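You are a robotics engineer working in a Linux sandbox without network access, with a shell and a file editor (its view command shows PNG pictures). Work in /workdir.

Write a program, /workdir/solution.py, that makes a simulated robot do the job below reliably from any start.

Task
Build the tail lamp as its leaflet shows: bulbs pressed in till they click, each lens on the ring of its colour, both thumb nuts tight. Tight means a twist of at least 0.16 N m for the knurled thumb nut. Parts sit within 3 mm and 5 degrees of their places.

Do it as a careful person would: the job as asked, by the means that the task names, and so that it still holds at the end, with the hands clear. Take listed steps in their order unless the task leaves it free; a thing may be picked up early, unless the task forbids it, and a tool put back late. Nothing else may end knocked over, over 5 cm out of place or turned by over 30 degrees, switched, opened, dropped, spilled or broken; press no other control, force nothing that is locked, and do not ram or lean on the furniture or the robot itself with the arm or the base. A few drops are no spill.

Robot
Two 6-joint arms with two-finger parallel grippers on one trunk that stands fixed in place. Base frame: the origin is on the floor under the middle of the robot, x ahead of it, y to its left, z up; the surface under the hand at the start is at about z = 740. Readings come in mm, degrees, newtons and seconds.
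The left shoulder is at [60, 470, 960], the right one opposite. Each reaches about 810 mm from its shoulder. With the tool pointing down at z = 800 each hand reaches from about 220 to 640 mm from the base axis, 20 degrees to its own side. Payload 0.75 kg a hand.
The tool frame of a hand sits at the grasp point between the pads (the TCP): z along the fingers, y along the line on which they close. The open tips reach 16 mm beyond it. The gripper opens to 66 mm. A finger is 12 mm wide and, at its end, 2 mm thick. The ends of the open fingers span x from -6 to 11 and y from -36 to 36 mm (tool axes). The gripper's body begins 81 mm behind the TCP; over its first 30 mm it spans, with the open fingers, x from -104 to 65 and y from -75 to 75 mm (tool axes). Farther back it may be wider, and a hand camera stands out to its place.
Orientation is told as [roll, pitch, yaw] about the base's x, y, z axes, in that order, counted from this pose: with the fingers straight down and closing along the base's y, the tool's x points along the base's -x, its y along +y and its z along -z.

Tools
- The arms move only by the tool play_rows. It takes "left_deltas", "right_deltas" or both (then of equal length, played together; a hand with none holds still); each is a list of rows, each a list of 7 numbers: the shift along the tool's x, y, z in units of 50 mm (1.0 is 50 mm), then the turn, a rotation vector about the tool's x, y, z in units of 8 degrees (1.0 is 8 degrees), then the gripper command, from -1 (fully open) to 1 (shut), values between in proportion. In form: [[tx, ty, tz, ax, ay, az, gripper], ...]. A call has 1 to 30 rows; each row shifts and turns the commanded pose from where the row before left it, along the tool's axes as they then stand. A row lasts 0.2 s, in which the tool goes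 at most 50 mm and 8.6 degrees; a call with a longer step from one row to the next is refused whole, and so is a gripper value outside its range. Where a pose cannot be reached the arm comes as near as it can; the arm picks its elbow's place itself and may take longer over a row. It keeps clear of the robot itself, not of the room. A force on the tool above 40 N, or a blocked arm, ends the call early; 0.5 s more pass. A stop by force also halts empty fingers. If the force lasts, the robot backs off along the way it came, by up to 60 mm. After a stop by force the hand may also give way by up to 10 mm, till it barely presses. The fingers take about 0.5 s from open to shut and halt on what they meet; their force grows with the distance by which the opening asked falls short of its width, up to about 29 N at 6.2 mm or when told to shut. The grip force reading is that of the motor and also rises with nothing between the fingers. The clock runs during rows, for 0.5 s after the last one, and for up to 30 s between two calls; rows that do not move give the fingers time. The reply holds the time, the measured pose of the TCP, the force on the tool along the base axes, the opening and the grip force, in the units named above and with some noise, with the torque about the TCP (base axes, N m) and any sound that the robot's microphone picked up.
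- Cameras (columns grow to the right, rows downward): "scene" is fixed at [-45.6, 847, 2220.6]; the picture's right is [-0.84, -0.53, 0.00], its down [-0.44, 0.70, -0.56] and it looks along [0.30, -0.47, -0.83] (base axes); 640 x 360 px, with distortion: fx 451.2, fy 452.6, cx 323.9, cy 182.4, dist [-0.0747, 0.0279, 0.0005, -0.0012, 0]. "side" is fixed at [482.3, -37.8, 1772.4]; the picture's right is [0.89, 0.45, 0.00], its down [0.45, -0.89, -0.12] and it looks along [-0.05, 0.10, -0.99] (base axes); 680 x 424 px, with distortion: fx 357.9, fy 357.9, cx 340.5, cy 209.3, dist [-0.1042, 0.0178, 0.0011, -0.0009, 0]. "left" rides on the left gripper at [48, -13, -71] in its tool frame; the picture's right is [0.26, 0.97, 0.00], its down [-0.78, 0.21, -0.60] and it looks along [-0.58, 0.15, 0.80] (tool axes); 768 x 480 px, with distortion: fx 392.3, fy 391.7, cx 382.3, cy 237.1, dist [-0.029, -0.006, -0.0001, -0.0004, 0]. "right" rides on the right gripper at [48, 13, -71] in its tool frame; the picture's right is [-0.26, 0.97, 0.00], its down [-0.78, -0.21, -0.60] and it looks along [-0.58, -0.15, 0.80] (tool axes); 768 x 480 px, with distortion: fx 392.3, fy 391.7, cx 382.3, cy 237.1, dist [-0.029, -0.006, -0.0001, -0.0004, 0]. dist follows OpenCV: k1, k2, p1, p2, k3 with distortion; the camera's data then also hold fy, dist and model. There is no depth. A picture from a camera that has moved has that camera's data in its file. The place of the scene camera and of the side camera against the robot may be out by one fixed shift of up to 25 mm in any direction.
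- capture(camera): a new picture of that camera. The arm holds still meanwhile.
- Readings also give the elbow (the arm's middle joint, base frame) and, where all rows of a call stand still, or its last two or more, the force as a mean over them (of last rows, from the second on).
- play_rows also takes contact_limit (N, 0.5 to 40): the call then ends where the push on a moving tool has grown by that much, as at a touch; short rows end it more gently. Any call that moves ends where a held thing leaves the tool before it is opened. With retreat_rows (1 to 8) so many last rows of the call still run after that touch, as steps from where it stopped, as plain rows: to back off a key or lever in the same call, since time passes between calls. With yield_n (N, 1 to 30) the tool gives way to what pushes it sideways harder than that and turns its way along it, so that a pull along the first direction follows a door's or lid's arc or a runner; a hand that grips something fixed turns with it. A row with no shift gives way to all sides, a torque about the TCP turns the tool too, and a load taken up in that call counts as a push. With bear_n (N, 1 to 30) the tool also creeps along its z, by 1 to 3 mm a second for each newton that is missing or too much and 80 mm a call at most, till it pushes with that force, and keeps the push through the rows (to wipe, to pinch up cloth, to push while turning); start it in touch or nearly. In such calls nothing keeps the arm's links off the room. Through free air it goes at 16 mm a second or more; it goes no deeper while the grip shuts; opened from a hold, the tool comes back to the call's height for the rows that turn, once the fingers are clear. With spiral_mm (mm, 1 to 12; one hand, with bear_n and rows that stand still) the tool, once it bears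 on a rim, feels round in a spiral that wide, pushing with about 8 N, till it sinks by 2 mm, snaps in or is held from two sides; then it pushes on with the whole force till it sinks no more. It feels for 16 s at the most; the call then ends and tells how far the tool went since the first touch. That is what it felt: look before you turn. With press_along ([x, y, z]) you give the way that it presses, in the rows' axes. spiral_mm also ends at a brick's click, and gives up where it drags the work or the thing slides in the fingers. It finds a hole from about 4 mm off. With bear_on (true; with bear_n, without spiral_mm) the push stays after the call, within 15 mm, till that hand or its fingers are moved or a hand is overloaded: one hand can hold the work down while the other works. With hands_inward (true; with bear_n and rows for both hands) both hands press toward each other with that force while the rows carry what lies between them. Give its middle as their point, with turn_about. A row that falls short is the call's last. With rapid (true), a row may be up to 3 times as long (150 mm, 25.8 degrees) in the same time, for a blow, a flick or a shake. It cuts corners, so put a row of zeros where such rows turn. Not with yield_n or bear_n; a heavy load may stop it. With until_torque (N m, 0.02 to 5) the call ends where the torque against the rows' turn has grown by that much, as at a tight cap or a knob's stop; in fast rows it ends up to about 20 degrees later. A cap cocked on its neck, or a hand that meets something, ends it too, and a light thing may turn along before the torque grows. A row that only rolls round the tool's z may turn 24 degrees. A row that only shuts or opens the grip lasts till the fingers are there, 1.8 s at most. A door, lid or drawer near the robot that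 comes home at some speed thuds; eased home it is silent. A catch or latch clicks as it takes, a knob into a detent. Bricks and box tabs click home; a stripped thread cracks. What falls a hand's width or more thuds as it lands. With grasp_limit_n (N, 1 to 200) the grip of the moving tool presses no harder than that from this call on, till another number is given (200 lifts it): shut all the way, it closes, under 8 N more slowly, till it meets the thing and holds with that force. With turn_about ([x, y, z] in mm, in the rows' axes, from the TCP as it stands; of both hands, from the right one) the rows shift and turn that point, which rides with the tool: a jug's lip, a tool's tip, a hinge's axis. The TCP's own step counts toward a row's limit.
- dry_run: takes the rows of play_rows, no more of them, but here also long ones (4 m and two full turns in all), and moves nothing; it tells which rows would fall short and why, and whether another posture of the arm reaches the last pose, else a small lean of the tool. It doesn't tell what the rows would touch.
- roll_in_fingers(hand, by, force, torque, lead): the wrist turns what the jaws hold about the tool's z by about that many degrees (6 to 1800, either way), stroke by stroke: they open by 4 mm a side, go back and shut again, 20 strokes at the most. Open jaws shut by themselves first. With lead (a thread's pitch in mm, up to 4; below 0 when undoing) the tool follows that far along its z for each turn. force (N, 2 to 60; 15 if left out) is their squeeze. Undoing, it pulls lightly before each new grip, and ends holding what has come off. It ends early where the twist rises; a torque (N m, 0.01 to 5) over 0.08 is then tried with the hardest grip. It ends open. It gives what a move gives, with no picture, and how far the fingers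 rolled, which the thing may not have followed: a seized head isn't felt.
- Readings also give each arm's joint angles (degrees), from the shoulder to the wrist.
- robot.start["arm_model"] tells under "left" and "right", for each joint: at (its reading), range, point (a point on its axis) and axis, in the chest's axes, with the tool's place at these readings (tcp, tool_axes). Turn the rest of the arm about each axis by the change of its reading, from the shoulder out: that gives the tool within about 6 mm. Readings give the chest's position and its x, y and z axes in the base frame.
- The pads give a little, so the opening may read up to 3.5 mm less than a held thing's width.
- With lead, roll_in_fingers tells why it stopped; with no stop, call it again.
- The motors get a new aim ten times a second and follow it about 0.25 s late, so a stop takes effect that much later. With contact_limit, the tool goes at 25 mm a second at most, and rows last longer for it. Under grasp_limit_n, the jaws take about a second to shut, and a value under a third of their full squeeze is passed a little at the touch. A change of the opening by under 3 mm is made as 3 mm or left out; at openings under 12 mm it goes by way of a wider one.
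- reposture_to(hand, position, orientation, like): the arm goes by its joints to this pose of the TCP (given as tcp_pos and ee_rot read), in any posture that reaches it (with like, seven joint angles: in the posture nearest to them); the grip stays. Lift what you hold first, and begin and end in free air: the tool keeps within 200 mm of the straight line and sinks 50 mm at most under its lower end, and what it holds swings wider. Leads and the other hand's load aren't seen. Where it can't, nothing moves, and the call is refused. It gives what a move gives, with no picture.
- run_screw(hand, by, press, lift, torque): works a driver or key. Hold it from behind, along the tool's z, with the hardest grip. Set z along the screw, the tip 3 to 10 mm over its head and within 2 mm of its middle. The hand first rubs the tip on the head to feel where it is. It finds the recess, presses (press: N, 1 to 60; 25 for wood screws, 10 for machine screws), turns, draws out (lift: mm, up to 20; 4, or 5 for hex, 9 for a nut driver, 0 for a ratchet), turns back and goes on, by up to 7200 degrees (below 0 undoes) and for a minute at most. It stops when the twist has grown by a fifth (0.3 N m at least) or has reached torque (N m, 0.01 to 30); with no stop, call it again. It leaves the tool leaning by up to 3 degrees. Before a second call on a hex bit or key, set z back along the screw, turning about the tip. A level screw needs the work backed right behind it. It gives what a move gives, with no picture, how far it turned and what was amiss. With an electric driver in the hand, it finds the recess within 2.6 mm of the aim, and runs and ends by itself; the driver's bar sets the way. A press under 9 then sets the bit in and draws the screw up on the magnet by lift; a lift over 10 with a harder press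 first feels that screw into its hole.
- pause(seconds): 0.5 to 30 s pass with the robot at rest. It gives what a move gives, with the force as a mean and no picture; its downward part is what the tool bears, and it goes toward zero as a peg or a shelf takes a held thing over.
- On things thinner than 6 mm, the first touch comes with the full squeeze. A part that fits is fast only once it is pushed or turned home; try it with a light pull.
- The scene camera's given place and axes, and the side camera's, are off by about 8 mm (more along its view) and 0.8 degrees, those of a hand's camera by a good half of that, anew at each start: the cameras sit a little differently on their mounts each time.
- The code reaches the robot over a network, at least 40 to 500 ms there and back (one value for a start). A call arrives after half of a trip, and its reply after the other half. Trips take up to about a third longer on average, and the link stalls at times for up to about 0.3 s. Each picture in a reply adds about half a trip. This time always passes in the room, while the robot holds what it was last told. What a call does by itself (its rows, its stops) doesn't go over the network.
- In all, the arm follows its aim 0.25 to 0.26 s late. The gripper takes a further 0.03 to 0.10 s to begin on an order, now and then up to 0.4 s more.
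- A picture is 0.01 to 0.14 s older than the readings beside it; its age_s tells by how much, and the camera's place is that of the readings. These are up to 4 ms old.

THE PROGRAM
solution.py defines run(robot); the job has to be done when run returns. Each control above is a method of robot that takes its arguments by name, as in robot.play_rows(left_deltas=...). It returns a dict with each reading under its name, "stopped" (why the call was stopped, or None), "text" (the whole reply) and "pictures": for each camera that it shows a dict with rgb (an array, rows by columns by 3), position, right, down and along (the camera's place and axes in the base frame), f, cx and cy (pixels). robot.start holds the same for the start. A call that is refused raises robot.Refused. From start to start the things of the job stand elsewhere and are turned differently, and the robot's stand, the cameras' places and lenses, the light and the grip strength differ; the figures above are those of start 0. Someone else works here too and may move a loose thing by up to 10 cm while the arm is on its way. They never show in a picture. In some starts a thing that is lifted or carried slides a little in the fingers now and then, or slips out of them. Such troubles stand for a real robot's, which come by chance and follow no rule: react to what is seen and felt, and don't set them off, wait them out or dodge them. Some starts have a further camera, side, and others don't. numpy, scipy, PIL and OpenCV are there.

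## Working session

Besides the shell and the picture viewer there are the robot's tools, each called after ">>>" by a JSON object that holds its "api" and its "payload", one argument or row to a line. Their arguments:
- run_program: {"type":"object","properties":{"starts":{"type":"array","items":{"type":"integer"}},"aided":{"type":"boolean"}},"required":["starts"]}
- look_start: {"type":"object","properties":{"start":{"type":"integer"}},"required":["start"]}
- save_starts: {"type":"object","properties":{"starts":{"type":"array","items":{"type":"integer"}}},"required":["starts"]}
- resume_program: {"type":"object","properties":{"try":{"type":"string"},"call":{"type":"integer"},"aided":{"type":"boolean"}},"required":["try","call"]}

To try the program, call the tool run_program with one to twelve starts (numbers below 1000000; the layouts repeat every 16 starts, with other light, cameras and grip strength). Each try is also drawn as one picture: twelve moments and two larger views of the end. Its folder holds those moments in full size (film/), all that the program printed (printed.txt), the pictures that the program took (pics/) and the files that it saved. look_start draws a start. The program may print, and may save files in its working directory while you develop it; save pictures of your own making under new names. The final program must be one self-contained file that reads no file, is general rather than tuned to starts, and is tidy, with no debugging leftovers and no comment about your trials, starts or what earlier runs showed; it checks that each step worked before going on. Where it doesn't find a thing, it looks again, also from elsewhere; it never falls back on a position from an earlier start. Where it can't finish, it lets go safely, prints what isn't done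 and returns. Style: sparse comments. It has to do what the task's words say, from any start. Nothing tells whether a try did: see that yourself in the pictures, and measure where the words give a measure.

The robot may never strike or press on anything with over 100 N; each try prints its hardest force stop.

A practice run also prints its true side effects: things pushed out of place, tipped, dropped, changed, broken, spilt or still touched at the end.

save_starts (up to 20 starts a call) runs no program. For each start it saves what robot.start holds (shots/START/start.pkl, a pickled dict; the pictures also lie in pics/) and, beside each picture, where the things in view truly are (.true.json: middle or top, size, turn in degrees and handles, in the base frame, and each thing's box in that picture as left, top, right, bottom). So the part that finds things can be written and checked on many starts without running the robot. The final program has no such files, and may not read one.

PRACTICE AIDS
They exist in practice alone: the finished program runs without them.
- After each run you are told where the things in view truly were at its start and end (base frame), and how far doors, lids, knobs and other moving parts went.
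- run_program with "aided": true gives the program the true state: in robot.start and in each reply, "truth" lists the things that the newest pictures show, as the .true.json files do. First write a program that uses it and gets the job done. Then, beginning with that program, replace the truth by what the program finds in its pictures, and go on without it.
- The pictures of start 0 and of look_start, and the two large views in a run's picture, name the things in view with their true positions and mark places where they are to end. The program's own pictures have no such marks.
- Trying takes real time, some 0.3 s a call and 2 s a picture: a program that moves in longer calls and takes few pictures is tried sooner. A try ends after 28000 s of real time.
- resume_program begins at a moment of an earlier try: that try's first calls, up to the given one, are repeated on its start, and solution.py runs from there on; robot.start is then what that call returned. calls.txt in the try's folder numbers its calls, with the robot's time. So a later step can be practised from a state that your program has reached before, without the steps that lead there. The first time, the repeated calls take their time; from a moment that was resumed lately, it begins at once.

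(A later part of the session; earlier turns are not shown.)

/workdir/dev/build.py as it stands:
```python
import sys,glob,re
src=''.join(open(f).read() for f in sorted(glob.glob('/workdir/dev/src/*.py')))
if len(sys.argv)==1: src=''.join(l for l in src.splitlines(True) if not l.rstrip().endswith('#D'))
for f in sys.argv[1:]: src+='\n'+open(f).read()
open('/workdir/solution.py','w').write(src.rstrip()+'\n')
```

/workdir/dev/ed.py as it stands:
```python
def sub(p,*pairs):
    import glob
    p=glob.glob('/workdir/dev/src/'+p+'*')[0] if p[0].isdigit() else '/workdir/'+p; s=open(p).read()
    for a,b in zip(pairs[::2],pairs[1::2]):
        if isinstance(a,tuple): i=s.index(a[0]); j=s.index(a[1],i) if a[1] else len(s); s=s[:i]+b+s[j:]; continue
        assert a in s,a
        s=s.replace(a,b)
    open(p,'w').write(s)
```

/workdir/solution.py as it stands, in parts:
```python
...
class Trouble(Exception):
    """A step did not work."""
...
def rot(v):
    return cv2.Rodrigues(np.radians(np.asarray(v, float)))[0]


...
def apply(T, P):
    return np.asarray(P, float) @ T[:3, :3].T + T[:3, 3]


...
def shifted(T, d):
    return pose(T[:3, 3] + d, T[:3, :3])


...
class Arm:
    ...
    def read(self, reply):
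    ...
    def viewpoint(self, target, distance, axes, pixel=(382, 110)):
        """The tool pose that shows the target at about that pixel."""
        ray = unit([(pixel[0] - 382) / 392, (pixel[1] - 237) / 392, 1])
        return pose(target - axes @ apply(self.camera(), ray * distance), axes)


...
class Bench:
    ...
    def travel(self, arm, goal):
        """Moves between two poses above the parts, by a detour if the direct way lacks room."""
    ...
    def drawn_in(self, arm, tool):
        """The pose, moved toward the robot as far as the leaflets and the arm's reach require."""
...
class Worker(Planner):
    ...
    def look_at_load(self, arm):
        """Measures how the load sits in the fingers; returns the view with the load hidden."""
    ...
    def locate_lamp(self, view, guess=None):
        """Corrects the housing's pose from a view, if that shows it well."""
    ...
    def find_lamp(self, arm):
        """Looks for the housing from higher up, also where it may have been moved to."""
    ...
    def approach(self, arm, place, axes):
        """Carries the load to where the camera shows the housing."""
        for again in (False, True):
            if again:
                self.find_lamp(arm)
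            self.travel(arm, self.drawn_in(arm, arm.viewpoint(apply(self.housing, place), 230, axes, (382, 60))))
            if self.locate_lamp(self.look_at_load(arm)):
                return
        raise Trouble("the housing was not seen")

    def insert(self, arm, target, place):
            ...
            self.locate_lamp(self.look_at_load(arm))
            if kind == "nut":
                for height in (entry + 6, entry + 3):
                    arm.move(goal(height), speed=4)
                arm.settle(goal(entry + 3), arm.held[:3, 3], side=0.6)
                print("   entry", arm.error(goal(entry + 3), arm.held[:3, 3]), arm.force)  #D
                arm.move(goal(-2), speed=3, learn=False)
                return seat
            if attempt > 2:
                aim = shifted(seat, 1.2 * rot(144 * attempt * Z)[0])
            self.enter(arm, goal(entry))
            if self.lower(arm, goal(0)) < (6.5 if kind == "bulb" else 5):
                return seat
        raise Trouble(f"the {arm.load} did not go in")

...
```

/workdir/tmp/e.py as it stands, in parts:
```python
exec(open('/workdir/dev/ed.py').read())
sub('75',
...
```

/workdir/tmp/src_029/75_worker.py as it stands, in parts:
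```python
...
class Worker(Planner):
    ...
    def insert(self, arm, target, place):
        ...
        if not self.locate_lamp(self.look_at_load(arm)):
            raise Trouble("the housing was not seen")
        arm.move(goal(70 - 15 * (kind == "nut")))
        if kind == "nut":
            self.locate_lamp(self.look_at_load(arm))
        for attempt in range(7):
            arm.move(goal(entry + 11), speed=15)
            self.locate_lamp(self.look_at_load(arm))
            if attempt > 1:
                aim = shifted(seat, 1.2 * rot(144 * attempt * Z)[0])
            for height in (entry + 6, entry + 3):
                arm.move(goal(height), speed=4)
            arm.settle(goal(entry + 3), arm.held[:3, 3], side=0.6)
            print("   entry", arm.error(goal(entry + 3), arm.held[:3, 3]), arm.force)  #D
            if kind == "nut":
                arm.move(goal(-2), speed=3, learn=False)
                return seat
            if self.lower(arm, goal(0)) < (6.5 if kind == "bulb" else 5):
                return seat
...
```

```bash
cd /workdir && python - <<'E'
exec(open('dev/ed.py').read())
sub('75','''        for again in (False, True):
            if again:
                self.find_lamp(arm)
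            self.travel(arm, self.drawn_in(arm, arm.viewpoint(apply(self.housing, place), 230, axes, (382, 60))))
            if self.locate_lamp(self.look_at_load(arm)):
                return
        raise Trouble("the housing was not seen")
''','''        def overview():
            return self.drawn_in(arm, arm.viewpoint(apply(self.housing, place), 230, axes, (382, 60)))
        self.travel(arm, overview())
        if not self.locate_lamp(self.look_at_load(arm)):
            self.find_lamp(arm)
            self.travel(arm, overview())
''','''            if attempt > 2:
                aim = shifted(seat, 1.2 * rot(144 * attempt * Z)[0])
''','''            if attempt > 1:
                aim = shifted(seat, (0.7 + 0.12 * attempt) * rot(137.5 * attempt * Z)[0])
''')
E
time python dev/mock.py 2>&1 | tail -15; python dev/build.py; wc solution.py; sed -n 1,470p solution.py
```

```text
1 19 ; 2 36 ; 3 51 ; 4 86 ; 5 113 ; 6 140 ; 7 158 ; 8 177 ; 9 194 ; 10 222 ; 11 244 ; 12 328 ; 13 344 ; 14 428 ; 15 428 ; ok
4 47 ; 5 74 ; 6 101 ; ok
 1971 12015 97342 solution.py
"""Builds the tail lamp: reflectors, bulbs, lenses, bezel, thumb nuts. Units are mm, degrees and newtons."""
import contextlib
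import itertools

import cv2
import numpy as np

X, Y, Z = np.eye(3)
DOWN = np.diag([-1.0, 1.0, -1.0])


class Trouble(Exception):
    """A step did not work."""


def unit(v):
    v = np.asarray(v, float)
    return v / (np.linalg.norm(v, axis=-1, keepdims=True) + 1e-12)


def length(v):
    return np.linalg.norm(v, axis=-1)


def wrap(a, period=360.0):
    return (a + period / 2) % period - period / 2


def heading(v):
    return np.degrees(np.arctan2(v[1], v[0]))


def angle(u, v):
    return np.degrees(np.arccos(np.clip(unit(u) @ unit(v), -1, 1)))


def rot(v):
    return cv2.Rodrigues(np.radians(np.asarray(v, float)))[0]


def rotvec(R):
    s = np.array([R[2, 1] - R[1, 2], R[0, 2] - R[2, 0], R[1, 0] - R[0, 1]]) / 2
    c = (np.trace(R) - 1) / 2
    if c < -0.9:
        return np.degrees(cv2.Rodrigues(R)[0].ravel())
    return np.degrees(unit(s) * np.arctan2(length(s), c))


def pose(p=(0, 0, 0), R=np.eye(3)):
    T = np.eye(4)
    T[:3, :3], T[:3, 3] = R, p
    return T


def flat_pose(p, yaw=0.0):
    return pose(p, rot(Z * yaw))


def inverse(T):
    return pose(-T[:3, :3].T @ T[:3, 3], T[:3, :3].T)


def apply(T, P):
    return np.asarray(P, float) @ T[:3, :3].T + T[:3, 3]


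def twist(x):
    return pose(x[:3], rot(x[3:6]))


def untwist(T):
    return np.r_[T[:3, 3], rotvec(T[:3, :3])]


def shifted(T, d):
    return pose(T[:3, 3] + d, T[:3, :3])


def turned(T, v, about):
    R = rot(v)
    return pose(about + R @ (T[:3, 3] - about), R @ T[:3, :3])


def between(A, B, s):
    w = rotvec(A[:3, :3].T @ B[:3, :3])
    return pose(A[:3, 3] + s * (B[:3, 3] - A[:3, 3]), A[:3, :3] @ rot(w * s))


def hand_axes(yaw, lean=0.0):
    """Fingers down and closing across the heading yaw; a positive lean lowers the camera's side."""
    return rot(Z * yaw) @ rot(-Y * lean) @ DOWN


def outside(sideways, above):
    """Distance from an upright prism, given the distances from its side and from its top."""
    return np.where((sideways > 0) & (above > 0), np.hypot(sideways, above), np.maximum(sideways, above))


def best(options):
    """Of tuples that begin with a quality, the best."""
    return max(options, key=lambda option: option[0], default=(-99.0, None))


def jacobian(f, x, r):
    return np.stack([(f(x + 0.01 * e) - r) / 0.01 for e in np.eye(len(x))], 1)


def solve(f, x, spread, soft=None, rounds=3):
    """Gauss-Newton with a prior of that spread around zero; returns the solution and its information."""
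    x, stiffness = np.array(x, float), 1 / np.square(spread)
    for _ in range(rounds):
        r = f(x)
        J = jacobian(f, x, r)
        w = np.ones(len(r)) if soft is None else 1 / (1 + (r / soft) ** 2)
        H = J.T @ (J * w[:, None]) + np.diag(stiffness)
        x -= np.linalg.solve(H, J.T @ (w * r) + stiffness * x)
    return x, H


UPPER_ARM, FOREARM, HAND, KINK = 305.9, 300.0, 199.75, 11.25
FULL_OPENING = 66.0
STIFFNESS = np.array([3.0, 4.4, 4.0, 1.05, 1.6, 0.5])
BULK = np.array([[0, 87, -88, 2], [0, -87, -88, 2], [49, 0, -89, 14], [-92, 0, -112, 26], [0, 33, 0, 9], [0, -33, 0, 9]])


class Arm:
    """One arm. Poses are true ones: the readings, corrected by the calibration in bias."""

    def __init__(self, robot, side):
        self.robot, self.side = robot, side
        self.mirror = -1 if side == "left" else 1
        start = robot.start
        self.shoulder = np.add(start["arm_model"][side]["point"][1], np.round(start["chest position"]))
        self.bias, self.trim = np.zeros(18), np.zeros((2, 6))
        self.opening = FULL_OPENING
        self.load, self.held = None, None
        self.heard = ""
        self.read(start)
        self.mount = inverse(self.reading) @ camera_pose(start["pictures"][side])
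        self.resync()

    def links(self, q):
        m = self.mirror
        R = rot(Z * m * q[0])
        elbow = self.shoulder + UPPER_ARM * (R @ rot(Y * (q[1] + KINK)))[:, 2]
        R = R @ rot(Y * (q[1] + q[2]))
        wrist = elbow + FOREARM * R[:, 2]
        R = R @ rot(Z * m * q[3]) @ rot(Y * q[4]) @ rot(Z * m * q[5])
        return elbow, wrist, pose(wrist + HAND * R[:, 2], R)

    def forward(self, q):
        return self.links(q)[2]

    def joints(self, T):
        """Joint angles for a pose, elbow up; a pose out of reach gives the stretched arm."""
        m = self.mirror
        w = T[:3, 3] - HAND * T[:3, 2] - self.shoulder
        d = np.clip(length(w), 50, UPPER_ARM + FOREARM - 0.01)
        lift = np.degrees(np.arccos((UPPER_ARM ** 2 + d * d - FOREARM ** 2) / (2 * UPPER_ARM * d)))
        bend = np.degrees(np.arccos((d * d - UPPER_ARM ** 2 - FOREARM ** 2) / (2 * UPPER_ARM * FOREARM)))
        slope = angle(w, Z) - lift
        E = (rot(Z * heading(w)) @ rot(Y * (slope + bend))).T @ T[:3, :3]
        return np.array([m * heading(w), slope - KINK, bend + KINK, m * heading(E[:, 2]), angle(E[:, 2], Z),
                         m * heading([-E[2, 0], E[2, 1]])])

    def stand(self, bias):
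        return pose(self.shoulder) @ twist(bias[12:]) @ pose(-self.shoulder)

    def corrected(self, reading, bias=None):
        bias = self.bias if bias is None else bias
        q = self.joints(reading)
        return self.stand(bias) @ self.forward(q + bias[:6]) @ inverse(self.forward(q)) @ reading

    def motors(self, T):
        return self.joints(inverse(self.stand(self.bias)) @ T) - self.bias[:6]

    def camera(self, bias=None):
        return self.mount @ twist((self.bias if bias is None else bias)[6:12])

    @property
    def tool(self):
        return self.corrected(self.reading)

    @property
    def carried(self):
        return self.tool @ self.held

    def ease(self, T):
        """Degrees by which a pose stays inside the well-behaved range of the joints and off the robot's body."""
        q = self.motors(T)
        x, _, z = apply(self.forward(q), BULK[:, :3]).T
        return min(100 - abs(q[0]), 67 - q[1], q[2] - 27, 156 - q[2], 110 - abs(q[3]), q[4] - 16, 120 - q[4],
                   168 - abs(q[5]), np.min(outside(x - 171, z - 841) - BULK[:, 3]) - 8)

    def read(self, reply):
        roll, pitch, yaw = reply[self.side + "_ee_rot"]
        self.reading = pose(reply[self.side + "_tcp_pos"], rot(Z * yaw) @ rot(Y * pitch) @ rot(X * roll) @ DOWN)
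        self.force = np.array(reply.get(self.side + "_mean force", reply[self.side + "_force"]))
        self.torque = np.array(reply[self.side + "_ft_torque"])
        self.width = reply[self.side + "_width"]
        self.stopped = reply.get("stopped")
        self.heard += reply.get("text", "")

    def dead_band(self):
        """How far each joint's aim has to run ahead before it moves down or up."""
        load = length((self.reading[:3, 3] - HAND * self.reading[:3, 2] - self.shoulder)[:2]) / 550
        middle, half = np.array([[0, 0.6 - 1.6 * load, 0.2, 0, -0.15, 0], [0.1, 0.5 + 0.33 * load, 0.4, 0.11, 0.16, 0.1]])
        return self.trim + [middle - half, middle + half]

    def slack_aim(self):
        return self.forward(self.joints(self.reading) + self.dead_band().mean(0))

    def resync(self):
        self.aim = self.slack_aim()

    def relax(self):
        self.play(self.rows([self.slack_aim()]))

    def rows(self, aims):
        rows = []
        for goal in aims:
            step = untwist(inverse(self.aim) @ goal)
            n = int(max(length(step[:3]) / 48, length(step[3:]) / 8.3)) + 1
            for aim in [between(self.aim, goal, (i + 1) / n) for i in range(n)]:
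                step = untwist(inverse(self.aim) @ aim)
                rows.append([*(step[:3] / 50).tolist(), *(step[3:] / 8).tolist(), self.grip])
                self.aim = aim
        return rows

    @property
    def grip(self):
        return float(np.clip(1 - 2 * self.opening / FULL_OPENING, -1, 1))

    def still(self, n=1):
        return [[0.0] * 6 + [self.grip]] * n

    def play(self, rows, **options):
        for i in range(0, len(rows), 30):
            self.read(self.robot.play_rows(**{self.side + "_deltas": rows[i:i + 30]}, **options))
            if self.stopped:
                self.resync()
                raise Trouble(f"the {self.side} arm was stopped: {self.stopped}")

    def set_opening(self, opening, **options):
        self.opening = opening
        self.play(self.still(3), **options)

    def way(self, start, goal, speed, by_joints=False):
        """Joint angles row by row, along a straight line or straight in the joints."""
        step = untwist(inverse(start) @ goal)
        first, last = self.motors(start), self.motors(goal)
        n = int(max(length(step[:3]), 4.5 * length(step[3:]), 3.5 * np.abs(last - first).max()) / speed) + 1
        shares = np.arange(1, n + 1) / n
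        if n > 3:
            shares = 0.6 * shares + 0.4 * shares ** 2 * (3 - 2 * shares)
        return [first + s * (last - first) if by_joints else self.motors(between(start, goal, s)) for s in shares]

    def course(self, goals, speed, by_joints=False):
        """Rows through the goals, with each joint's aim ahead of it by its dead band; also each joint's last step."""
        before = q = self.joints(self.reading)
        low, high = self.dead_band()
        aims, lead = [], np.clip(self.joints(self.aim) - q, low, high)
        for start, goal in zip([self.tool, *goals], goals):
            for motors in self.way(start, goal, speed, by_joints):
                lead = np.where(motors - q > 0.08, high, np.where(motors - q < -0.08, low, lead))
                before, q = np.where(np.abs(motors - q) > 0.08, q, before), motors
                aims.append(self.forward(q + lead))
        return self.rows(aims) + self.still(), q - before

    def move(self, *goals, speed=30.0, by_joints=False, learn=True):
        if min(np.min(apply(goal, BULK[:, :3])[:, 2]) for goal in goals) < TABLE - 6:
            raise Trouble(f"the {self.side} hand would meet the bench")
        rows, moved = self.course(goals, speed, by_joints)
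        self.play(rows)
        if length(self.tool[:3, 3] - goals[-1][:3, 3]) > 25:
            self.resync()
            raise Trouble(f"the {self.side} arm did not get there")
        if learn:
            self.learn_band(moved)

    def learn_band(self, moved):
        slack, band = self.joints(self.aim) - self.joints(self.reading), self.dead_band()
        up, down = moved > 0.08, moved < -0.08
        surprise = np.clip(slack - np.where(up, band[1], np.where(down, band[0], np.clip(slack, *band))), -0.6, 0.6)
        self.trim = np.clip(self.trim + surprise * np.where([up, down], 0.3, 0.5), -3, 3)

    def error(self, goal, point):
        tool = self.tool
        return np.r_[apply(goal, point) - apply(tool, point), rotvec(goal[:3, :3] @ tool[:3, :3].T)]

    def effects(self, point):
        """Shift of a point on the tool, and the tool's turn, for one degree of each joint."""
        q = self.joints(self.reading) + self.bias[:6]
        here = self.forward(q)

        def change(dq):
            T = self.forward(q + dq)
            return np.r_[apply(T, point) - apply(here, point), rotvec(T[:3, :3] @ here[:3, :3].T)]
        return jacobian(change, np.zeros(6), np.zeros(6))

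    def slant(self, point):
        """The line along which the shoulder alone moves a point on the tool, per millimetre of height."""
        line = self.effects(point)[:3, 1]
        return line / line[2]

    def dip(self, goal, point):
        """Lowers a point to the goal's height by the shoulder alone, so that no other joint's friction can lead it astray."""
        aim = self.joints(self.aim)
        aim[1] = max(aim[1], self.joints(self.reading)[1] + self.dead_band()[1, 1])
        aim[1] += self.error(goal, point)[2] / self.effects(point)[2, 1]
        self.play(self.rows([between(self.aim, self.forward(aim), share) for share in (0.6, 0.8, 1)]) + self.still())

    def settle(self, goal, point, side=0.5, up=1.5, turn=1.5, tries=8, line=Z):
        """Brings a point that rides with the tool to its place on a line, leaving small errors to the lightest joints."""
        weights = np.diag(1 / np.array([side, side, up, turn, turn, turn]))
        weights[:2, 2] = -line[:2] / side
        for _ in range(tries):
            error = self.error(goal, point)
            e = weights @ error
            if max(length(e[:2]), abs(e[2]), length(e[3:])) < 1 or length(self.force) > 12:
                break
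            q, J = self.joints(self.reading), weights @ self.effects(point)
            spread = np.array([0.3, 0.3, 0.6, 1.5, 1.5, 1.5]) * max(1.0, length(error[:3]) / 2)
            dq = solve(lambda dq: J @ dq - e, np.zeros(6), spread, rounds=1)[0]
            idle = np.abs(dq) < [0.06, 0.15, 0.12, 0.06, 0.06, 0.1]
            dq = solve(lambda dq: J @ dq - e, np.zeros(6), np.where(idle, 1e-3, spread), rounds=1)[0]
            low, high = self.dead_band()
            lead = np.where(idle, (low + high) / 2, np.where(dq > 0, high, low))
            self.play(self.rows([self.forward(q + dq + lead)]) + self.still())
            self.learn_band(dq)

    def bear(self, goal, point, force):
        """Stays at the goal and pushes straight down through a point on the tool."""
        J = self.effects(point)
        give = np.degrees(-force * J[2] / 1000) / STIFFNESS
        low, high = self.dead_band()
        lead = np.where(give > 0.1, high, np.where(give < -0.1, low, (low + high) / 2))
        aim = self.forward(self.motors(goal) + give + lead)
        self.play(self.rows([between(self.aim, aim, 0.5), aim]) + self.still(2))

    @property
    def roll(self):
        return self.mirror * self.joints(self.aim)[5]

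    def roll_to(self, roll, step=22, **options):
        """Turns the last joint alone; tells whether the twist stopped it."""
        by = roll - self.roll
        n = int(abs(by) / step) + 1
        self.aim = self.aim @ pose(R=rot(Z * by))
        try:
            self.play([[0.0] * 5 + [float(by / n / 8), self.grip]] * n + self.still(), **options)
        except Trouble:
            if "torque" not in self.stopped:
                raise
        return bool(self.stopped)

    def look(self):
        picture = self.robot.capture(camera=self.side)["pictures"][self.side]
        self.reading = camera_pose(picture) @ inverse(self.mount)
        return View(picture, self)

    def viewpoint(self, target, distance, axes, pixel=(382, 110)):
        """The tool pose that shows the target at about that pixel."""
        ray = unit([(pixel[0] - 382) / 392, (pixel[1] - 237) / 392, 1])
        return pose(target - axes @ apply(self.camera(), ray * distance), axes)


def camera_pose(picture):
    u, _, vt = np.linalg.svd(np.stack([picture["right"], picture["down"], picture["along"]], 1))
    return pose(picture["position"], u @ vt)


def sample(image, uv):
    uv = np.asarray(uv, np.float32)
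    return cv2.remap(image, uv[..., 0], uv[..., 1], cv2.INTER_LINEAR, borderMode=cv2.BORDER_REPLICATE)


def finger_points(opening, sections):
    """Corners of both fingers' cross-sections in the tool frame."""
    return np.array([[[x, side * (opening / 2 + y), z] for z, xs, ys in sections for x in xs for y in ys]
                     for side in (-1, 1)])


FINGER = [(16, (-2.5, 9.5), (0, 2)), (3, (-5, 12), (0, 7)), (-12, (-8.5, 15.5), (0.5, 13)),
          (-37, (-14, 21), (2.5, 24)), (-42, (-18, 28), (3, 31)), (-62, (-20, 34), (4, 33))]


class View:
    """A hand camera's picture with its true pose."""

    def __init__(self, picture, arm):
        self.rgb = cv2.GaussianBlur(np.asarray(picture["rgb"], np.float32), (0, 0), 0.7)
        self.tones = 16 * np.sqrt(self.rgb) @ np.float32([[0.3, 1, 0.5], [0.3, 0, -1], [0.3, -1, 0.5]])
        self.focal = np.array([picture["f"], picture.get("fy", picture["f"])])
        self.middle = np.array([picture["cx"], picture["cy"]])
        self.dist = np.array(picture.get("dist", np.zeros(5)), float)
        self.size = np.array(self.rgb.shape[1::-1])
        self.arm, self.reading, self.width = arm, arm.reading, arm.width
        self.update()

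    def update(self):
        self.tool = self.arm.corrected(self.reading)
        self.pose = self.tool @ self.arm.camera()
        self.clear = np.ones(self.rgb.shape[:2], np.uint8)
        for sections in zip(FINGER, FINGER[1:]):
            for corners in finger_points(self.width, sections):
                uv = np.clip(self.project(apply(self.tool, corners)), -4000, 4000).astype(np.int32)
                cv2.fillConvexPoly(self.clear, cv2.convexHull(uv), 0)
        self.clear = cv2.erode(self.clear, np.ones((13, 13), np.uint8), borderValue=0)

    @property
    def eye(self):
        return self.pose[:3, 3]

    def scale(self, point):
        return self.focal[0] / length(point - self.eye)

    def project(self, P):
        c = (np.asarray(P, float) - self.eye) @ self.pose[:3, :3]
        x, y = c[..., 0] / np.maximum(c[..., 2], 1), c[..., 1] / np.maximum(c[..., 2], 1)
        k1, k2, p1, p2, k3 = self.dist
        r = np.minimum(x * x + y * y, 2.0)
        g = 1 + r * (k1 + r * (k2 + r * k3))
        bent = [x * g + 2 * p1 * x * y + p2 * (r + 2 * x * x), y * g + p1 * (r + 2 * y * y) + 2 * p2 * x * y]
        return np.stack(bent, -1) * self.focal + self.middle

    def rays(self, uv):
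        K = np.array([[self.focal[0], 0, self.middle[0]], [0, self.focal[1], self.middle[1]], [0, 0, 1]])
        flat = cv2.undistortPoints(np.array(uv, float).reshape(-1, 1, 2), K, self.dist).reshape(-1, 2)
        return unit(np.c_[flat, np.ones(len(flat))]) @ self.pose[:3, :3].T

    def sees(self, uv):
        uv = np.clip(uv, 0, self.size - 1).astype(int)
        return self.clear[uv[..., 1], uv[..., 0]] > 0

    def outline(self, points, along, out):
        """Pixels of edge points and their outward normals in the picture."""
        uv = self.project(points)
        t = self.project(points + 0.1 * along) - uv
        n = unit(np.c_[t[:, 1], -t[:, 0]])
        return uv, n * np.sign(np.sum(n * (self.project(points + 0.1 * out) - uv), 1))[:, None]


def find_edges(image, uv, normals, reach, contrast):
    """Along each normal, the nearby place where the image falls most steeply."""
    t = np.arange(-reach - 1.5, reach + 1.6, 0.5)
    profile = sample(image, uv[:, None] + normals[:, None] * t[None, :, None])
    fall, t = profile[:, :-2] - profile[:, 2:], t[1:-1]
    if fall.ndim == 3:
        fall = length(fall)
    peaks = (fall[:, 1:-1] >= fall[:, :-2]) & (fall[:, 1:-1] >= fall[:, 2:])
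    k = 1 + np.argmax(peaks * (fall * np.exp(-0.5 * (t / reach) ** 2))[:, 1:-1], 1)
    a, b, c = (fall[np.arange(len(k)), k + i] for i in (-1, 0, 1))
    offset = t[k] + 0.25 * np.clip((a - c) / np.minimum(a - 2 * b + c, -1e-6), -2, 2)
    return uv + normals * offset[:, None], (b > contrast) & (b >= a) & (b >= c)


def circle(centre, radius, n=48, inward=False):
    """Points, tangents and outward directions of a level circle."""
    a = np.arange(n) * 2 * np.pi / n
    out = np.c_[np.cos(a), np.sin(a), 0 * a]
    return np.stack([centre + radius * out, np.cross(Z, out), -out if inward else out], 1)


def moved_edges(T, edges):
    return apply(T, edges[:, 0]), edges[:, 1] @ T[:3, :3].T, edges[:, 2] @ T[:3, :3].T


TABLE, PLATE, PITCH, STUD, RING = 740.0, 16.2, 72.0, 136.0, (26.4, 33.0)
SOCKETS = (-PITCH, 0.0, PITCH)
real	0m8.944s
user	0m8.928s
sys	0m0.118s
```

```bash
cd /workdir && sed -n 470,900p solution.py
```

```text
SOCKETS = (-PITCH, 0.0, PITCH)
RINGS = np.vstack([circle([0, y, PLATE], r, 64, r == RING[0]) for y in SOCKETS for r in RING])


def fit_rings(view, housing, spread, reaches=(8, 5, 3, 2, 2)):
    """Fits the housing's pose to its painted rings; returns the pose, its information and the edge count."""
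    red, x = np.ascontiguousarray(view.rgb[..., 0]), np.zeros(6)
    for reach in reaches:
        uv, normals = view.outline(*moved_edges(housing @ twist(x), RINGS))
        found, ok = find_edges(red, uv, normals, reach, 14)
        ok &= view.sees(uv)

        def misfit(x):
            return np.sum((view.project(apply(housing @ twist(x), RINGS[ok, 0])) - found[ok]) * normals[ok], 1)
        x, information = solve(misfit, x, spread, max(reach / 4, 0.4))
    return housing @ twist(x), information, int(np.sum(np.abs(misfit(x)) < 0.7))


def search_rings(view, housing, span, yaws):
    """Coarse search for the row of rings around an expected pose."""
    step = 2.0
    gx, gy = np.meshgrid(np.arange(-span[0] - 50, span[0] + 50, step), np.arange(-span[1] - 130, span[1] + 130, step))
    uv = view.project(apply(housing, np.stack([gx, gy, 0 * gx + PLATE], -1)))
    red = np.log(sample(np.ascontiguousarray(view.rgb[..., 0]), uv) + 10)
    ridges = np.clip(cv2.GaussianBlur(red, (0, 0), 1.0) - cv2.GaussianBlur(red, (0, 0), 3.0), -0.3, 0.4)
    ridges = (ridges * view.sees(uv)).astype(np.float32)
    tx, ty = np.meshgrid(np.arange(-70, 71, step), np.arange(-134, 135, step))
    best = (-np.inf,)
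    for scale, yaw in itertools.product((0.86, 0.93, 1.0, 1.08, 1.16), yaws):
        centres = [scale * y * rot(Z * yaw)[:2, 1] for y in SOCKETS]
        bands = sum(np.exp(-0.5 * ((np.hypot(tx - cx, ty - cy) - scale * np.mean(RING)) / 3) ** 2) for cx, cy in centres)
        bands -= cv2.GaussianBlur(bands, (0, 0), 3.0)
        match = cv2.filter2D(ridges, -1, (bands / np.linalg.norm(bands)).astype(np.float32), borderType=cv2.BORDER_CONSTANT)
        match *= (np.abs(gx) < span[0]) & (np.abs(gy) < span[1])
        k = np.unravel_index(match.argmax(), match.shape)
        best = max(best, (match[k], gx[k], gy[k], yaw, scale))
    _, x, y, yaw, scale = best
    found = housing @ flat_pose([x, y, 0], yaw)
    return shifted(found, (apply(found, Z * PLATE) - view.eye) * (1 / scale - 1))


BIAS_SPREAD = np.array([1.0, 1.0, 1.0, 1.5, 4.0, 4.0, 4.0, 4.0, 4.0, 0.4, 0.4, 0.4, 40.0, 40.0, 8.0, 0.4, 0.4, 5.0])


def calibrate(arm, housing, sightings):
    """Joint offsets, camera mount and stand that explain how the housing looked from each pose."""
    def misfit(bias):
        camera = arm.camera(bias)
        return np.concatenate([whiten @ untwist(inverse(arm.corrected(reading, bias) @ camera @ seen) @ housing)
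                               for reading, seen, whiten in sightings])
    arm.bias = solve(misfit, arm.bias, BIAS_SPREAD, soft=None if len(sightings) < 5 else 3.0)[0]
    return np.sqrt(np.mean(misfit(arm.bias).reshape(-1, 6) ** 2, 1))


def sighting(view, found, information):
    noise = 0.25 * np.linalg.inv(information) + np.diag([0.2, 0.2, 0.2, 0.04, 0.04, 0.04]) ** 2
    return view.reading, inverse(view.pose) @ found, np.linalg.cholesky(np.linalg.inv(noise)).T


def lathe(*profile):
    """Corners of a solid of revolution about z, from (radius, height) pairs."""
    return np.vstack([circle([0, 0, h], r, 40)[:, 0] for r, h in profile])


def wire(start, end):
    along = unit(np.subtract(end, start))
    ring = circle([0, 0, 0], 0.48, 12)[:, 0] @ np.array([X, np.cross(along, X), along])
    return np.vstack([start + ring, end + ring])


def stadium(half, radius, height):
    """Edge points of a level slot shape that runs along y."""
    ends = circle([0, 0, height], radius, 2 * int(radius))
    ends[:, 0, 1] += half * np.sign(ends[:, 0, 1])
    sides = [[[side * radius, y, height], side * Y, side * X] for side in (-1, 1) for y in np.arange(-half, half, 3.0)]
    return np.vstack([ends, sides])


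def bezel_face():
    rims = np.vstack([circle([0, y, 8], 35.9, 64) for y in SOCKETS])
    tabs = stadium(STUD, 14.3, 8)
    return np.vstack([rims[np.abs(rims[:, 0, 0]) > 17], tabs[np.abs(tabs[:, 0, 1]) > 107],
                      *[circle([0, y, 8], 30, 56, True) for y in SOCKETS]])


def tab_edges():
    """The chamfered end of the bezel that points along y, about its hole."""
    sides = [[[side * 13.8, y, 8], side * Y, side * X] for side in (-1, 1) for y in range(-24, 0, 2)]
    return np.vstack([sides, circle(8 * Z, 13.8, 60)[1:30], circle(6.8 * Z, 15, 60)[1:30], circle(1.2 * Z, 15, 60)[5:26],
                      circle(8 * Z, 4.8, 24), circle(6.8 * Z, 3.6, 20)[11:]])


class Shape:
    """A thing as convex pieces (the first in front), lines on its upper side, and upright posts (x, y, top, radius) that fill it."""

    def __init__(self, middle, radius, posts, pieces=(), lines=np.zeros((0, 3, 3))):
        self.middle, self.radius, self.pieces, self.lines = middle * Z, radius, pieces, lines
        self.filling = np.array(posts, float)
        self.corners = np.vstack(pieces)[::5] if pieces else np.vstack([lines[::6, 0], lines[::6, 0] * [1, 1, 0]])

    def posts(self, T):
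        tops, radii = apply(T, self.filling[:, :3]), self.filling[:, 3]
        return np.c_[tops + np.outer(radii * length(T[:2, 2]), Z), radii]

    def hulls(self, view, T):
        for piece in self.pieces:
            uv = view.project(apply(T, piece)).astype(np.float32)
            order = cv2.convexHull(uv, returnPoints=False).ravel()
            yield piece[order], uv[order]

    def edges(self, view, T):
        """Points that show as edges, and their normals in the picture."""
        def depth(hull, uv):
            return np.array([cv2.pointPolygonTest(hull, (float(u), float(v)), True) for u, v in uv])
        hulls = list(self.hulls(view, T))
        uv, across = view.outline(*moved_edges(T, self.lines))
        shown = np.abs(depth(hulls[0][1], uv)) > 1.5 if hulls else np.ones(len(uv), bool)
        points, normals = [self.lines[shown, 0]], [across[shown]]
        for i, (corners, uv) in enumerate(hulls):
            steps = np.roll(uv, -1, 0) - uv
            ends = np.cumsum(length(steps))
            stations = np.arange(0.5, ends[-1], max(2.5, ends[-1] / 120))
            k = np.searchsorted(ends, stations)
            back = ((ends[k] - stations) / length(steps[k]))[:, None]
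            shown = np.ones(len(k), bool)
            for _, other in hulls[:i]:
                shown &= depth(other, uv[k] + (1 - back) * steps[k]) <= 0
            points.append((back * corners[k] + (1 - back) * np.roll(corners, -1, 0)[k])[shown])
            normals.append(unit(steps[k, ::-1] * [1, -1])[shown])
        return np.vstack(points), np.vstack(normals)

    def mask(self, view, T):
        mask = np.zeros(view.clear.shape, np.uint8)
        for _, uv in self.hulls(view, T):
            cv2.fillConvexPoly(mask, np.clip(uv, -4000, 4000).round().astype(np.int32), 1)
        if not self.pieces:
            tabs = np.outer(np.r_[-144:-107:4, 108:145:4], Y) + 4 * Z
            for point in apply(T, np.vstack([self.lines[:, 0] - 3 * self.lines[:, 2] - 4 * Z, tabs])):
                u, v = np.clip(view.project(point), -4000, 4000)
                cv2.circle(mask, (int(u), int(v)), int(5.5 * view.scale(point)), 1, -1)
        return mask


NO_POSTS = np.zeros((0, 4))
WEDGE = np.array([[i * x, j * y, z] for i in (-1, 1) for j in (-1, 1)
                  for x, y, z in ((1.5, 7, 0), (2.5, 7, 1), (1.5, 8, 1), (2.5, 7, 10), (1.5, 8, 10))])
PINCH = np.array([[[side * 1.2, y, 10], side * Y, side * X] for side in (-1, 1) for y in np.linspace(-6.5, 6.5, 27)])
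SHAPES = {
    "reflector": Shape(10, 25, [(0, 0, 20, 25)], [lathe((25, 0), (25, 19.2), (24.5, 19.7))],
                       np.vstack([circle(19.6 * Z, 24.7, 60), circle(4 * Z, 12, 36)])),
    "bulb": Shape(21, 21, [(0, 0, 5, 7), (0, 0, 19, 10), (0, 0, 33, 10), (0, 0, 41, 6)],
                  [lathe((7.5, 10), (10, 14.1), (10, 33.1), (8.5, 38), (4.6, 41.2), (0.5, 42)), WEDGE]),
    "filament": Shape(21, 21, [], [wire([0, -3.5, 26.8], [0, 3.5, 26.8])]
                      + [wire([0, y, 11], [0, y, 26.8]) for y in (-3.5, 3.5)], np.vstack([circle(10 * Z, 7.5, 60), PINCH])),
    "lens": Shape(24, 31, [(0, 0, 2, 30.6), (0, 0, 32, 27.7), (0, 0, 40, 25.5), (0, 0, 46, 20), (0, 0, 50, 10)],
                  [lathe((27.7, 2), (27.7, 32), (26.2, 39), (22, 44.7), (15.5, 48.4), (8, 49.7)),
                   lathe((30.6, 0), (30.6, 2))]),
    "nut": Shape(7, 11, [(0, 0, 14.5, 11)], [lathe((11, 2.7), (11, 14.5))],
                 np.vstack([circle(14.5 * Z, 11, 32), circle(14.5 * Z, 3.3, 24)])),
    "bezel": Shape(4, 37, [(0, y, 8, 37) for y in SOCKETS] + [(0, y, 8, 15) for y in (-STUD, -118, 118, STUD)],
                   lines=bezel_face()),
    "tab": Shape(4, 15, [], lines=tab_edges()),
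    "plate": Shape(8, 41, [(0, y, 16, 41) for y in np.linspace(-114.8, 114.8, 13)] + [(-45, PITCH, 20, 16)],
                   [np.vstack([stadium(114.8, 40.9, z)[:, 0] for z in (1.5, 14.6)])], RINGS),
    "socket": Shape(6, 12, [(0, 0, 12, 11.8)], lines=circle(12 * Z, 11.5, 32)),
    "stud": Shape(9, 3, [(0, 0, 18, 3)], [lathe((3, 3), (3, 17), (2, 18))]),
}


class Assembly:
    """The housing with whatever has been fitted to it."""

    def __init__(self):
        self.members = ([(SHAPES["plate"], pose())] + [(SHAPES["socket"], pose([0, y, 16])) for y in SOCKETS]
                        + [(SHAPES["stud"], pose([0, y, 16])) for y in (-STUD, STUD)])

    def posts(self, T):
        return np.vstack([shape.posts(T @ seat) for shape, seat in self.members])

    def edges(self, view, T):
        edges = [(seat, *shape.edges(view, T @ seat)) for shape, seat in self.members]
        points, normals = np.vstack([apply(seat, P) for seat, P, _ in edges]), np.vstack([n for _, _, n in edges])
        shown = ~hidden(apply(T, points), view.eye, self.posts(T))
        return points[shown], normals[shown]


class ClearBulb:
    """A bulb from close by, where the filament shows through the glass."""

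    @staticmethod
    def edges(view, T):
        return [np.vstack(arrays) for arrays in zip(SHAPES["bulb"].edges(view, T), SHAPES["filament"].edges(view, T))]


def hidden(points, eye, posts):
    """Which points lie behind or inside one of the posts."""
    rays = (eye - points)[:, None]
    away = posts[:, :3] - points[:, None]
    nearest = np.sum(away[..., :2] * rays[..., :2], -1) / np.sum(rays[..., :2] ** 2, -1)
    share = np.clip(np.minimum(nearest, away[..., 2] / rays[..., 2]), 0, 1)
    return ((length((away - share[..., None] * rays)[..., :2]) < posts[:, 3] - 0.8) & (away[..., 2] > 0.8)).any(1)


def fit_shape(view, shape, T, frame, spread, reaches, posts=NO_POSTS):
    """Fits a pose to the edges, with that spread of errors in the frame; also returns the share of edges met."""
    x, within = np.zeros(6), inverse(frame) @ T

    def misfit(x):
        return np.sum((view.project(apply(frame @ twist(x) @ within, P[ok])) - found[ok]) * normals[ok], 1)
    for span in reaches:
        T, reach = frame @ twist(x) @ within, max(span * view.scale(frame[:3, 3]), 2)
        P, normals = shape.edges(view, T)
        uv = view.project(apply(T, P))
        shown = view.sees(uv) & ~hidden(apply(T, P), view.eye, posts)
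        found, ok = find_edges(view.tones, uv, normals, reach, 3.0)
        ok &= shown
        x = solve(lambda x: misfit(x) / 2, x, np.array(spread, float), max(reach / 8, 0.3), 2)[0]
    met = np.abs(misfit(x)) < max(1.6, 0.5 * view.scale(frame[:3, 3]))
    return frame @ twist(x) @ within, met.sum() / max(shown.sum(), 40)


def contrast(view, points, across):
    """For each set of edge points, the mean contrast across them."""
    uv = view.project(points)
    steps = length(sample(view.tones, uv + across) - sample(view.tones, uv - across))
    return np.mean(np.minimum(steps, 20) * view.sees(uv), 1)


def slide(view, shape, T, span):
    """The level shift at which a shape's edges meet most contrast."""
    P, normals = shape.edges(view, T)
    steps = np.linspace(-span, span, 21)
    shifts = np.array([[x, y, 0] for x in steps for y in steps])
    across = normals * max(1.5, 0.08 * span * view.scale(T[:3, 3]))
    return shifts[contrast(view, apply(T, P) + shifts[:, None], across).argmax()]


def spin(view, shape, T, turns):
    """The pose, turned about its own axis, at which a shape's edges meet most contrast."""
    def strength(T):
        P, normals = shape.edges(view, T)
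        return contrast(view, apply(T, P)[None], normals)[0]
    return max((T @ pose(R=rot(Z * turn)) for turn in turns), key=strength)


def fit_spin(view, T):
    """Corrects the turn about its axis of a bulb that is seen from close by."""
    T = spin(view, ClearBulb, T, range(-44, 45, 2))
    return fit_shape(view, ClearBulb, T, T @ pose(21 * Z), [0.5, 0.5, 0.5, 1, 1, 4], (0.5, 0.4))[0]


def match(view, shape, T, frame, spread):
    """The pose at which a shape's edges meet most contrast, among random ones of that spread in the frame."""
    P, normals = shape.edges(view, T)
    P, best, rng = apply(inverse(frame) @ T, P), np.zeros(6), np.random.default_rng(0)
    for share, count in ((1, 3000), (0.35, 1200), (0.12, 600)):
        xs = np.vstack([best, best + share * np.multiply(spread, rng.standard_normal((count, 6)))])
        points = apply(frame, P + xs[:, None, :3] + np.cross(np.radians(xs[:, None, 3:]), P))
        best = xs[np.argmax(contrast(view, points, normals) * (1 - 0.006 * np.sum((xs / spread) ** 2, 1)))]
    return frame @ twist(best) @ inverse(frame) @ T


def refit(view, shape, T, frame, spread, reaches, good, posts=NO_POSTS):
    """Share of edges met and pose: near T if the share is good there, else the best that wider searches give."""
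    options = []
    for doubt in (0, 0.6, 1.5, 3.5):
        guess = match(view, shape, T, frame, np.multiply(spread, doubt)) if doubt else T
        options.append(fit_shape(view, shape, guess, frame, spread, reaches, posts)[::-1])
        if options[-1][0] > good:
            break
    return best(options)
LYING = pose([-21, 0, 10], np.stack([Y, Z, X], 1))


class Part:
    """A loose part. A bulb's frame has its origin at the wedge's tip and y along the wedge's width."""

    def __init__(self, kind, T, score=0.0, colour=None):
        self.kind, self.shape, self.pose, self.colour = kind, SHAPES[kind], T, colour
        self.score = self.edges = score

    @property
    def spot(self):
        return np.r_[apply(self.pose, self.shape.middle)[:2], TABLE if self.kind == "bulb" else self.pose[2, 3]]

    @property
    def posts(self):
        return self.shape.posts(self.pose)

    def __str__(self):
        return f"{self.colour} {self.kind}" if self.colour else self.kind


def table_grid(frame, step):
    """The part of the bench top on which loose things can lie."""
    gx, gy = np.meshgrid(np.arange(-250, 180, step), np.arange(-460, 440, step), indexing="ij")
    return apply(frame, np.stack([gx, gy, 0 * gx], -1))


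def hues(view, frame):
    """Per pixel: how much redder and greener than the bench's wood it is, and how much brighter."""
    logs = np.log(view.rgb + 8) @ np.float32([[1, -0.5, 0], [0, 1, 1], [-1, -0.5, 0]])
    grid = table_grid(frame, 6).reshape(-1, 3)
    x, y, _ = apply(inverse(frame), grid).T
    uv = view.project(grid)
    wood = view.sees(uv) & (x > -205) & (x < 135) & (np.abs(y) < 335) & (np.hypot(x, np.maximum(np.abs(y) - 113, 0)) > 55)
    values = sample(logs, uv[wood][None])[0] if wood.sum() > 30 else logs[view.clear > 0]
    values = values[(values[:, 0] > 0.2) & (values[:, 0] < 1.3)]
    return logs - np.median(values, 0).astype(np.float32) if len(values) else logs


def foreign(hue):
    """0 for wood, in light or shade, and 1 for anything else."""
    warm, green = hue[..., 0], hue[..., 1]
    return np.clip(np.maximum.reduce([-warm / 0.2 - 0.35, warm / 0.4 - 0.6, np.abs(green) / 0.06 - 0.7]), 0, 1)


def judge(view, hue, kind, T):
    """Fits a part to the picture near a pose on the table, and scores it by its edges and its colour."""
    part = Part(kind, T)
    spread = [8, 8, 0.01, 0.01, 0.01, 15 if kind == "bulb" else 0.01]
    part.pose, part.edges = fit_shape(view, part.shape, T, pose(part.spot), spread, (3, 2, 1.2, 0.8))
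    if kind == "bulb" and part.edges > 0.45:
        T = spin(view, part.shape, part.pose, range(0, 180, 15))
        part.pose, part.edges = fit_shape(view, part.shape, T, pose(part.spot), spread, (1.2, 0.8))
    shown = view.sees(view.project(apply(part.pose, part.shape.corners))).mean()
    mask = part.shape.mask(view, part.pose)
    near, far = (cv2.dilate(mask, np.ones((n, n), np.uint8)) for n in (5, 5 + int(8 * view.scale(part.spot))))
    inner = hue[cv2.erode(mask, np.ones((3, 3), np.uint8)) & view.clear > 0]
    around = hue[(far > near) & (view.clear > 0)]
    if min(len(inner), len(around)) < 30 or shown < 0.6:
        return part
    warm, green, light = np.median(inner, 0)
    shade = np.percentile(inner[:, 2], 20)
    if kind == "reflector":
        likely = warm < 0.12 and shade < -0.2
    elif kind == "bulb":
        likely = -0.7 < warm < -0.12 and light > -0.08
    elif kind == "lens":
        likely = warm > 0.7 or (warm < -0.12 and shade > -0.5)
        part.colour = "white" if warm < 0 else "red" if green < -0.3 else "orange"
    else:
        hole, face = (np.median(sample(hue, view.project(apply(part.pose, lathe((r, 14.5))))[None])[0], 0) for r in (1.3, 7))
        likely = hole[2] < face[2] - 0.3 and (face[1] > 0.04 or face[2] > 0.15)
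    filled = min(foreign(inner).mean() / (0.35 if kind in ("reflector", "nut") else 0.8), 1)
    part.score = likely * part.edges * filled * (1 - 0.7 * foreign(around).mean()) * min(1, shown + 0.25)
    return part


def find_parts(view, hue, frame, taken, besides=()):
    """The loose parts that a view shows on the table, away from the posts in taken and besides some that are known."""
    grid = table_grid(frame, 2)
    uv = view.project(grid + 10 * Z)
    seen = view.sees(uv).astype(np.float32)
    for part in besides:
        seen *= 1 - sample(cv2.dilate(part.shape.mask(view, part.pose), np.ones((7, 7), np.uint8)), uv)
    detail = cv2.morphologyEx(hue[..., 2], cv2.MORPH_GRADIENT, np.ones((3, 3), np.uint8))
    marks = sample(foreign(hue), uv) * seen
    busy = np.maximum(marks, sample(np.clip(detail / 0.12 - 0.7, 0, 1), uv) * seen)
    steep = length(grid - view.eye) < 1.75 * (view.eye[2] - TABLE)
    radii = 2 * np.hypot(*np.mgrid[-25:26, -25:26])

    def share(r0, r1):
        band = ((radii >= r0) & (radii <= r1)).astype(np.float32)
        return cv2.filter2D(busy, -1, band) / np.maximum(cv2.filter2D(seen, -1, band), 0.6 * band.sum())
    parts = []
    for kinds, blob in ((("nut", "bulb"), share(0, 11) - share(22, 28)), (("reflector", "lens"), share(12, 26) - share(38, 46))):
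        for i, j in np.argwhere((blob == cv2.dilate(blob, np.ones((15, 15), np.uint8))) & (blob > 0.3) & steep):
            if gap(grid[i, j], taken) < 6:
                continue
            close = length(grid - grid[i, j]) < 26
            offsets, weights = (grid - grid[i, j])[close, :2], (marks + 0.3 * busy)[close] ** 2 + 1e-4
            yaw = heading(np.linalg.eigh(np.cov(offsets.T, aweights=weights))[1][:, 1])
            for kind in kinds:
                shape, middle = SHAPES[kind], grid[i, j] + 10 * Z
                if kind == "lens":
                    middle += (view.eye - middle) * 14 / (view.eye - middle)[2]
                place = [*middle[:2], TABLE]
                for T in [flat_pose(place, yaw + turn) @ LYING for turn in (0, 180)] if kind == "bulb" else [pose(place)]:
                    parts.append(judge(view, hue, kind, shifted(T, slide(view, shape, T, 8 + shape.radius / 2.5))))
    return distinct([part for part in parts if part.score > 0.55 and gap(part.spot, taken) > 6])


def gap(points, posts):
    """Level distance from points to the nearest post."""
    return np.min(length(points[..., None, :2] - posts[:, :2]) - posts[:, 3], -1, initial=1000)


def distinct(parts):
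    """Of parts that would overlap, the best."""
    kept = []
    for part in sorted(parts, key=lambda part: -part.score):
        if all(length(part.spot - other.spot) > 0.7 * (part.shape.radius + other.shape.radius) for other in kept):
            kept.append(part)
    return kept


def search_outline(view, frame, lines, turn, allowed):
    """The level pose at which an outline best parts wood from other things; allowed picks places by x and y."""
    grid = table_grid(frame, 2)
    uv = view.project(grid + 16 * Z)
    x, y, _ = np.moveaxis(apply(inverse(frame), grid), -1, 0)
    marks = np.float32((sample(foreign(hues(view, frame)), uv) - 0.3) * view.sees(uv))
    options = []
    for yaw in range(-turn, turn + 1, 3):
        points, _, out = moved_edges(flat_pose([0, 0, 0], yaw), lines)
        template = np.zeros((171, 171), np.float32)
        for side in (-1, 1):
            cells = np.round((points + 3 * side * out) / 2).astype(int) + 85
            np.add.at(template, (cells[:, 0], cells[:, 1]), -side)
        fit = cv2.filter2D(marks, -1, template, borderType=cv2.BORDER_CONSTANT) * allowed(x, y)
        options.append((fit.max(), flat_pose(grid.reshape(-1, 3)[fit.argmax()], heading(frame[:3, 0]) + yaw)))
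    return best(options)[1]


def find_bezel(view, frame):
    """The best match for the bezel that lies apart from the housing, with its share of edges as its score."""
    T = search_outline(view, frame, SHAPES["bezel"].lines, 30, lambda x, y: np.abs(x) > 60)
    options = []
    for y, z in itertools.product(SOCKETS, (8, 0)):
        guess = T @ pose([0, y, z])
        found, share = fit_shape(view, SHAPES["bezel"], guess, guess, [6, 6, 0.1, 0.01, 0.01, 3], (4, 3, 2, 1.2, 0.8))
        shown = view.sees(view.project(apply(found, SHAPES["bezel"].corners))).mean()
        options.append(Part("bezel", found, share * min(1, shown + 0.3) - 0.05 * (z == 0)))
    return max(options, key=lambda part: part.score)

CELL = 6.0
BODY = np.array([[x, y, z, r] for x, y, z, r in
                 [(0, -62, -96, 18), (0, -30, -96, 20), (0, 0, -96, 22), (0, 30, -96, 20), (0, 62, -96, 18),
                  (48, 0, -88, 28), (-45, 0, -100, 22), (-88, -22, -97, 18), (-88, 22, -97, 18),
                  (0, 0, -140, 42), (0, 0, -200, 45)]], float)
```

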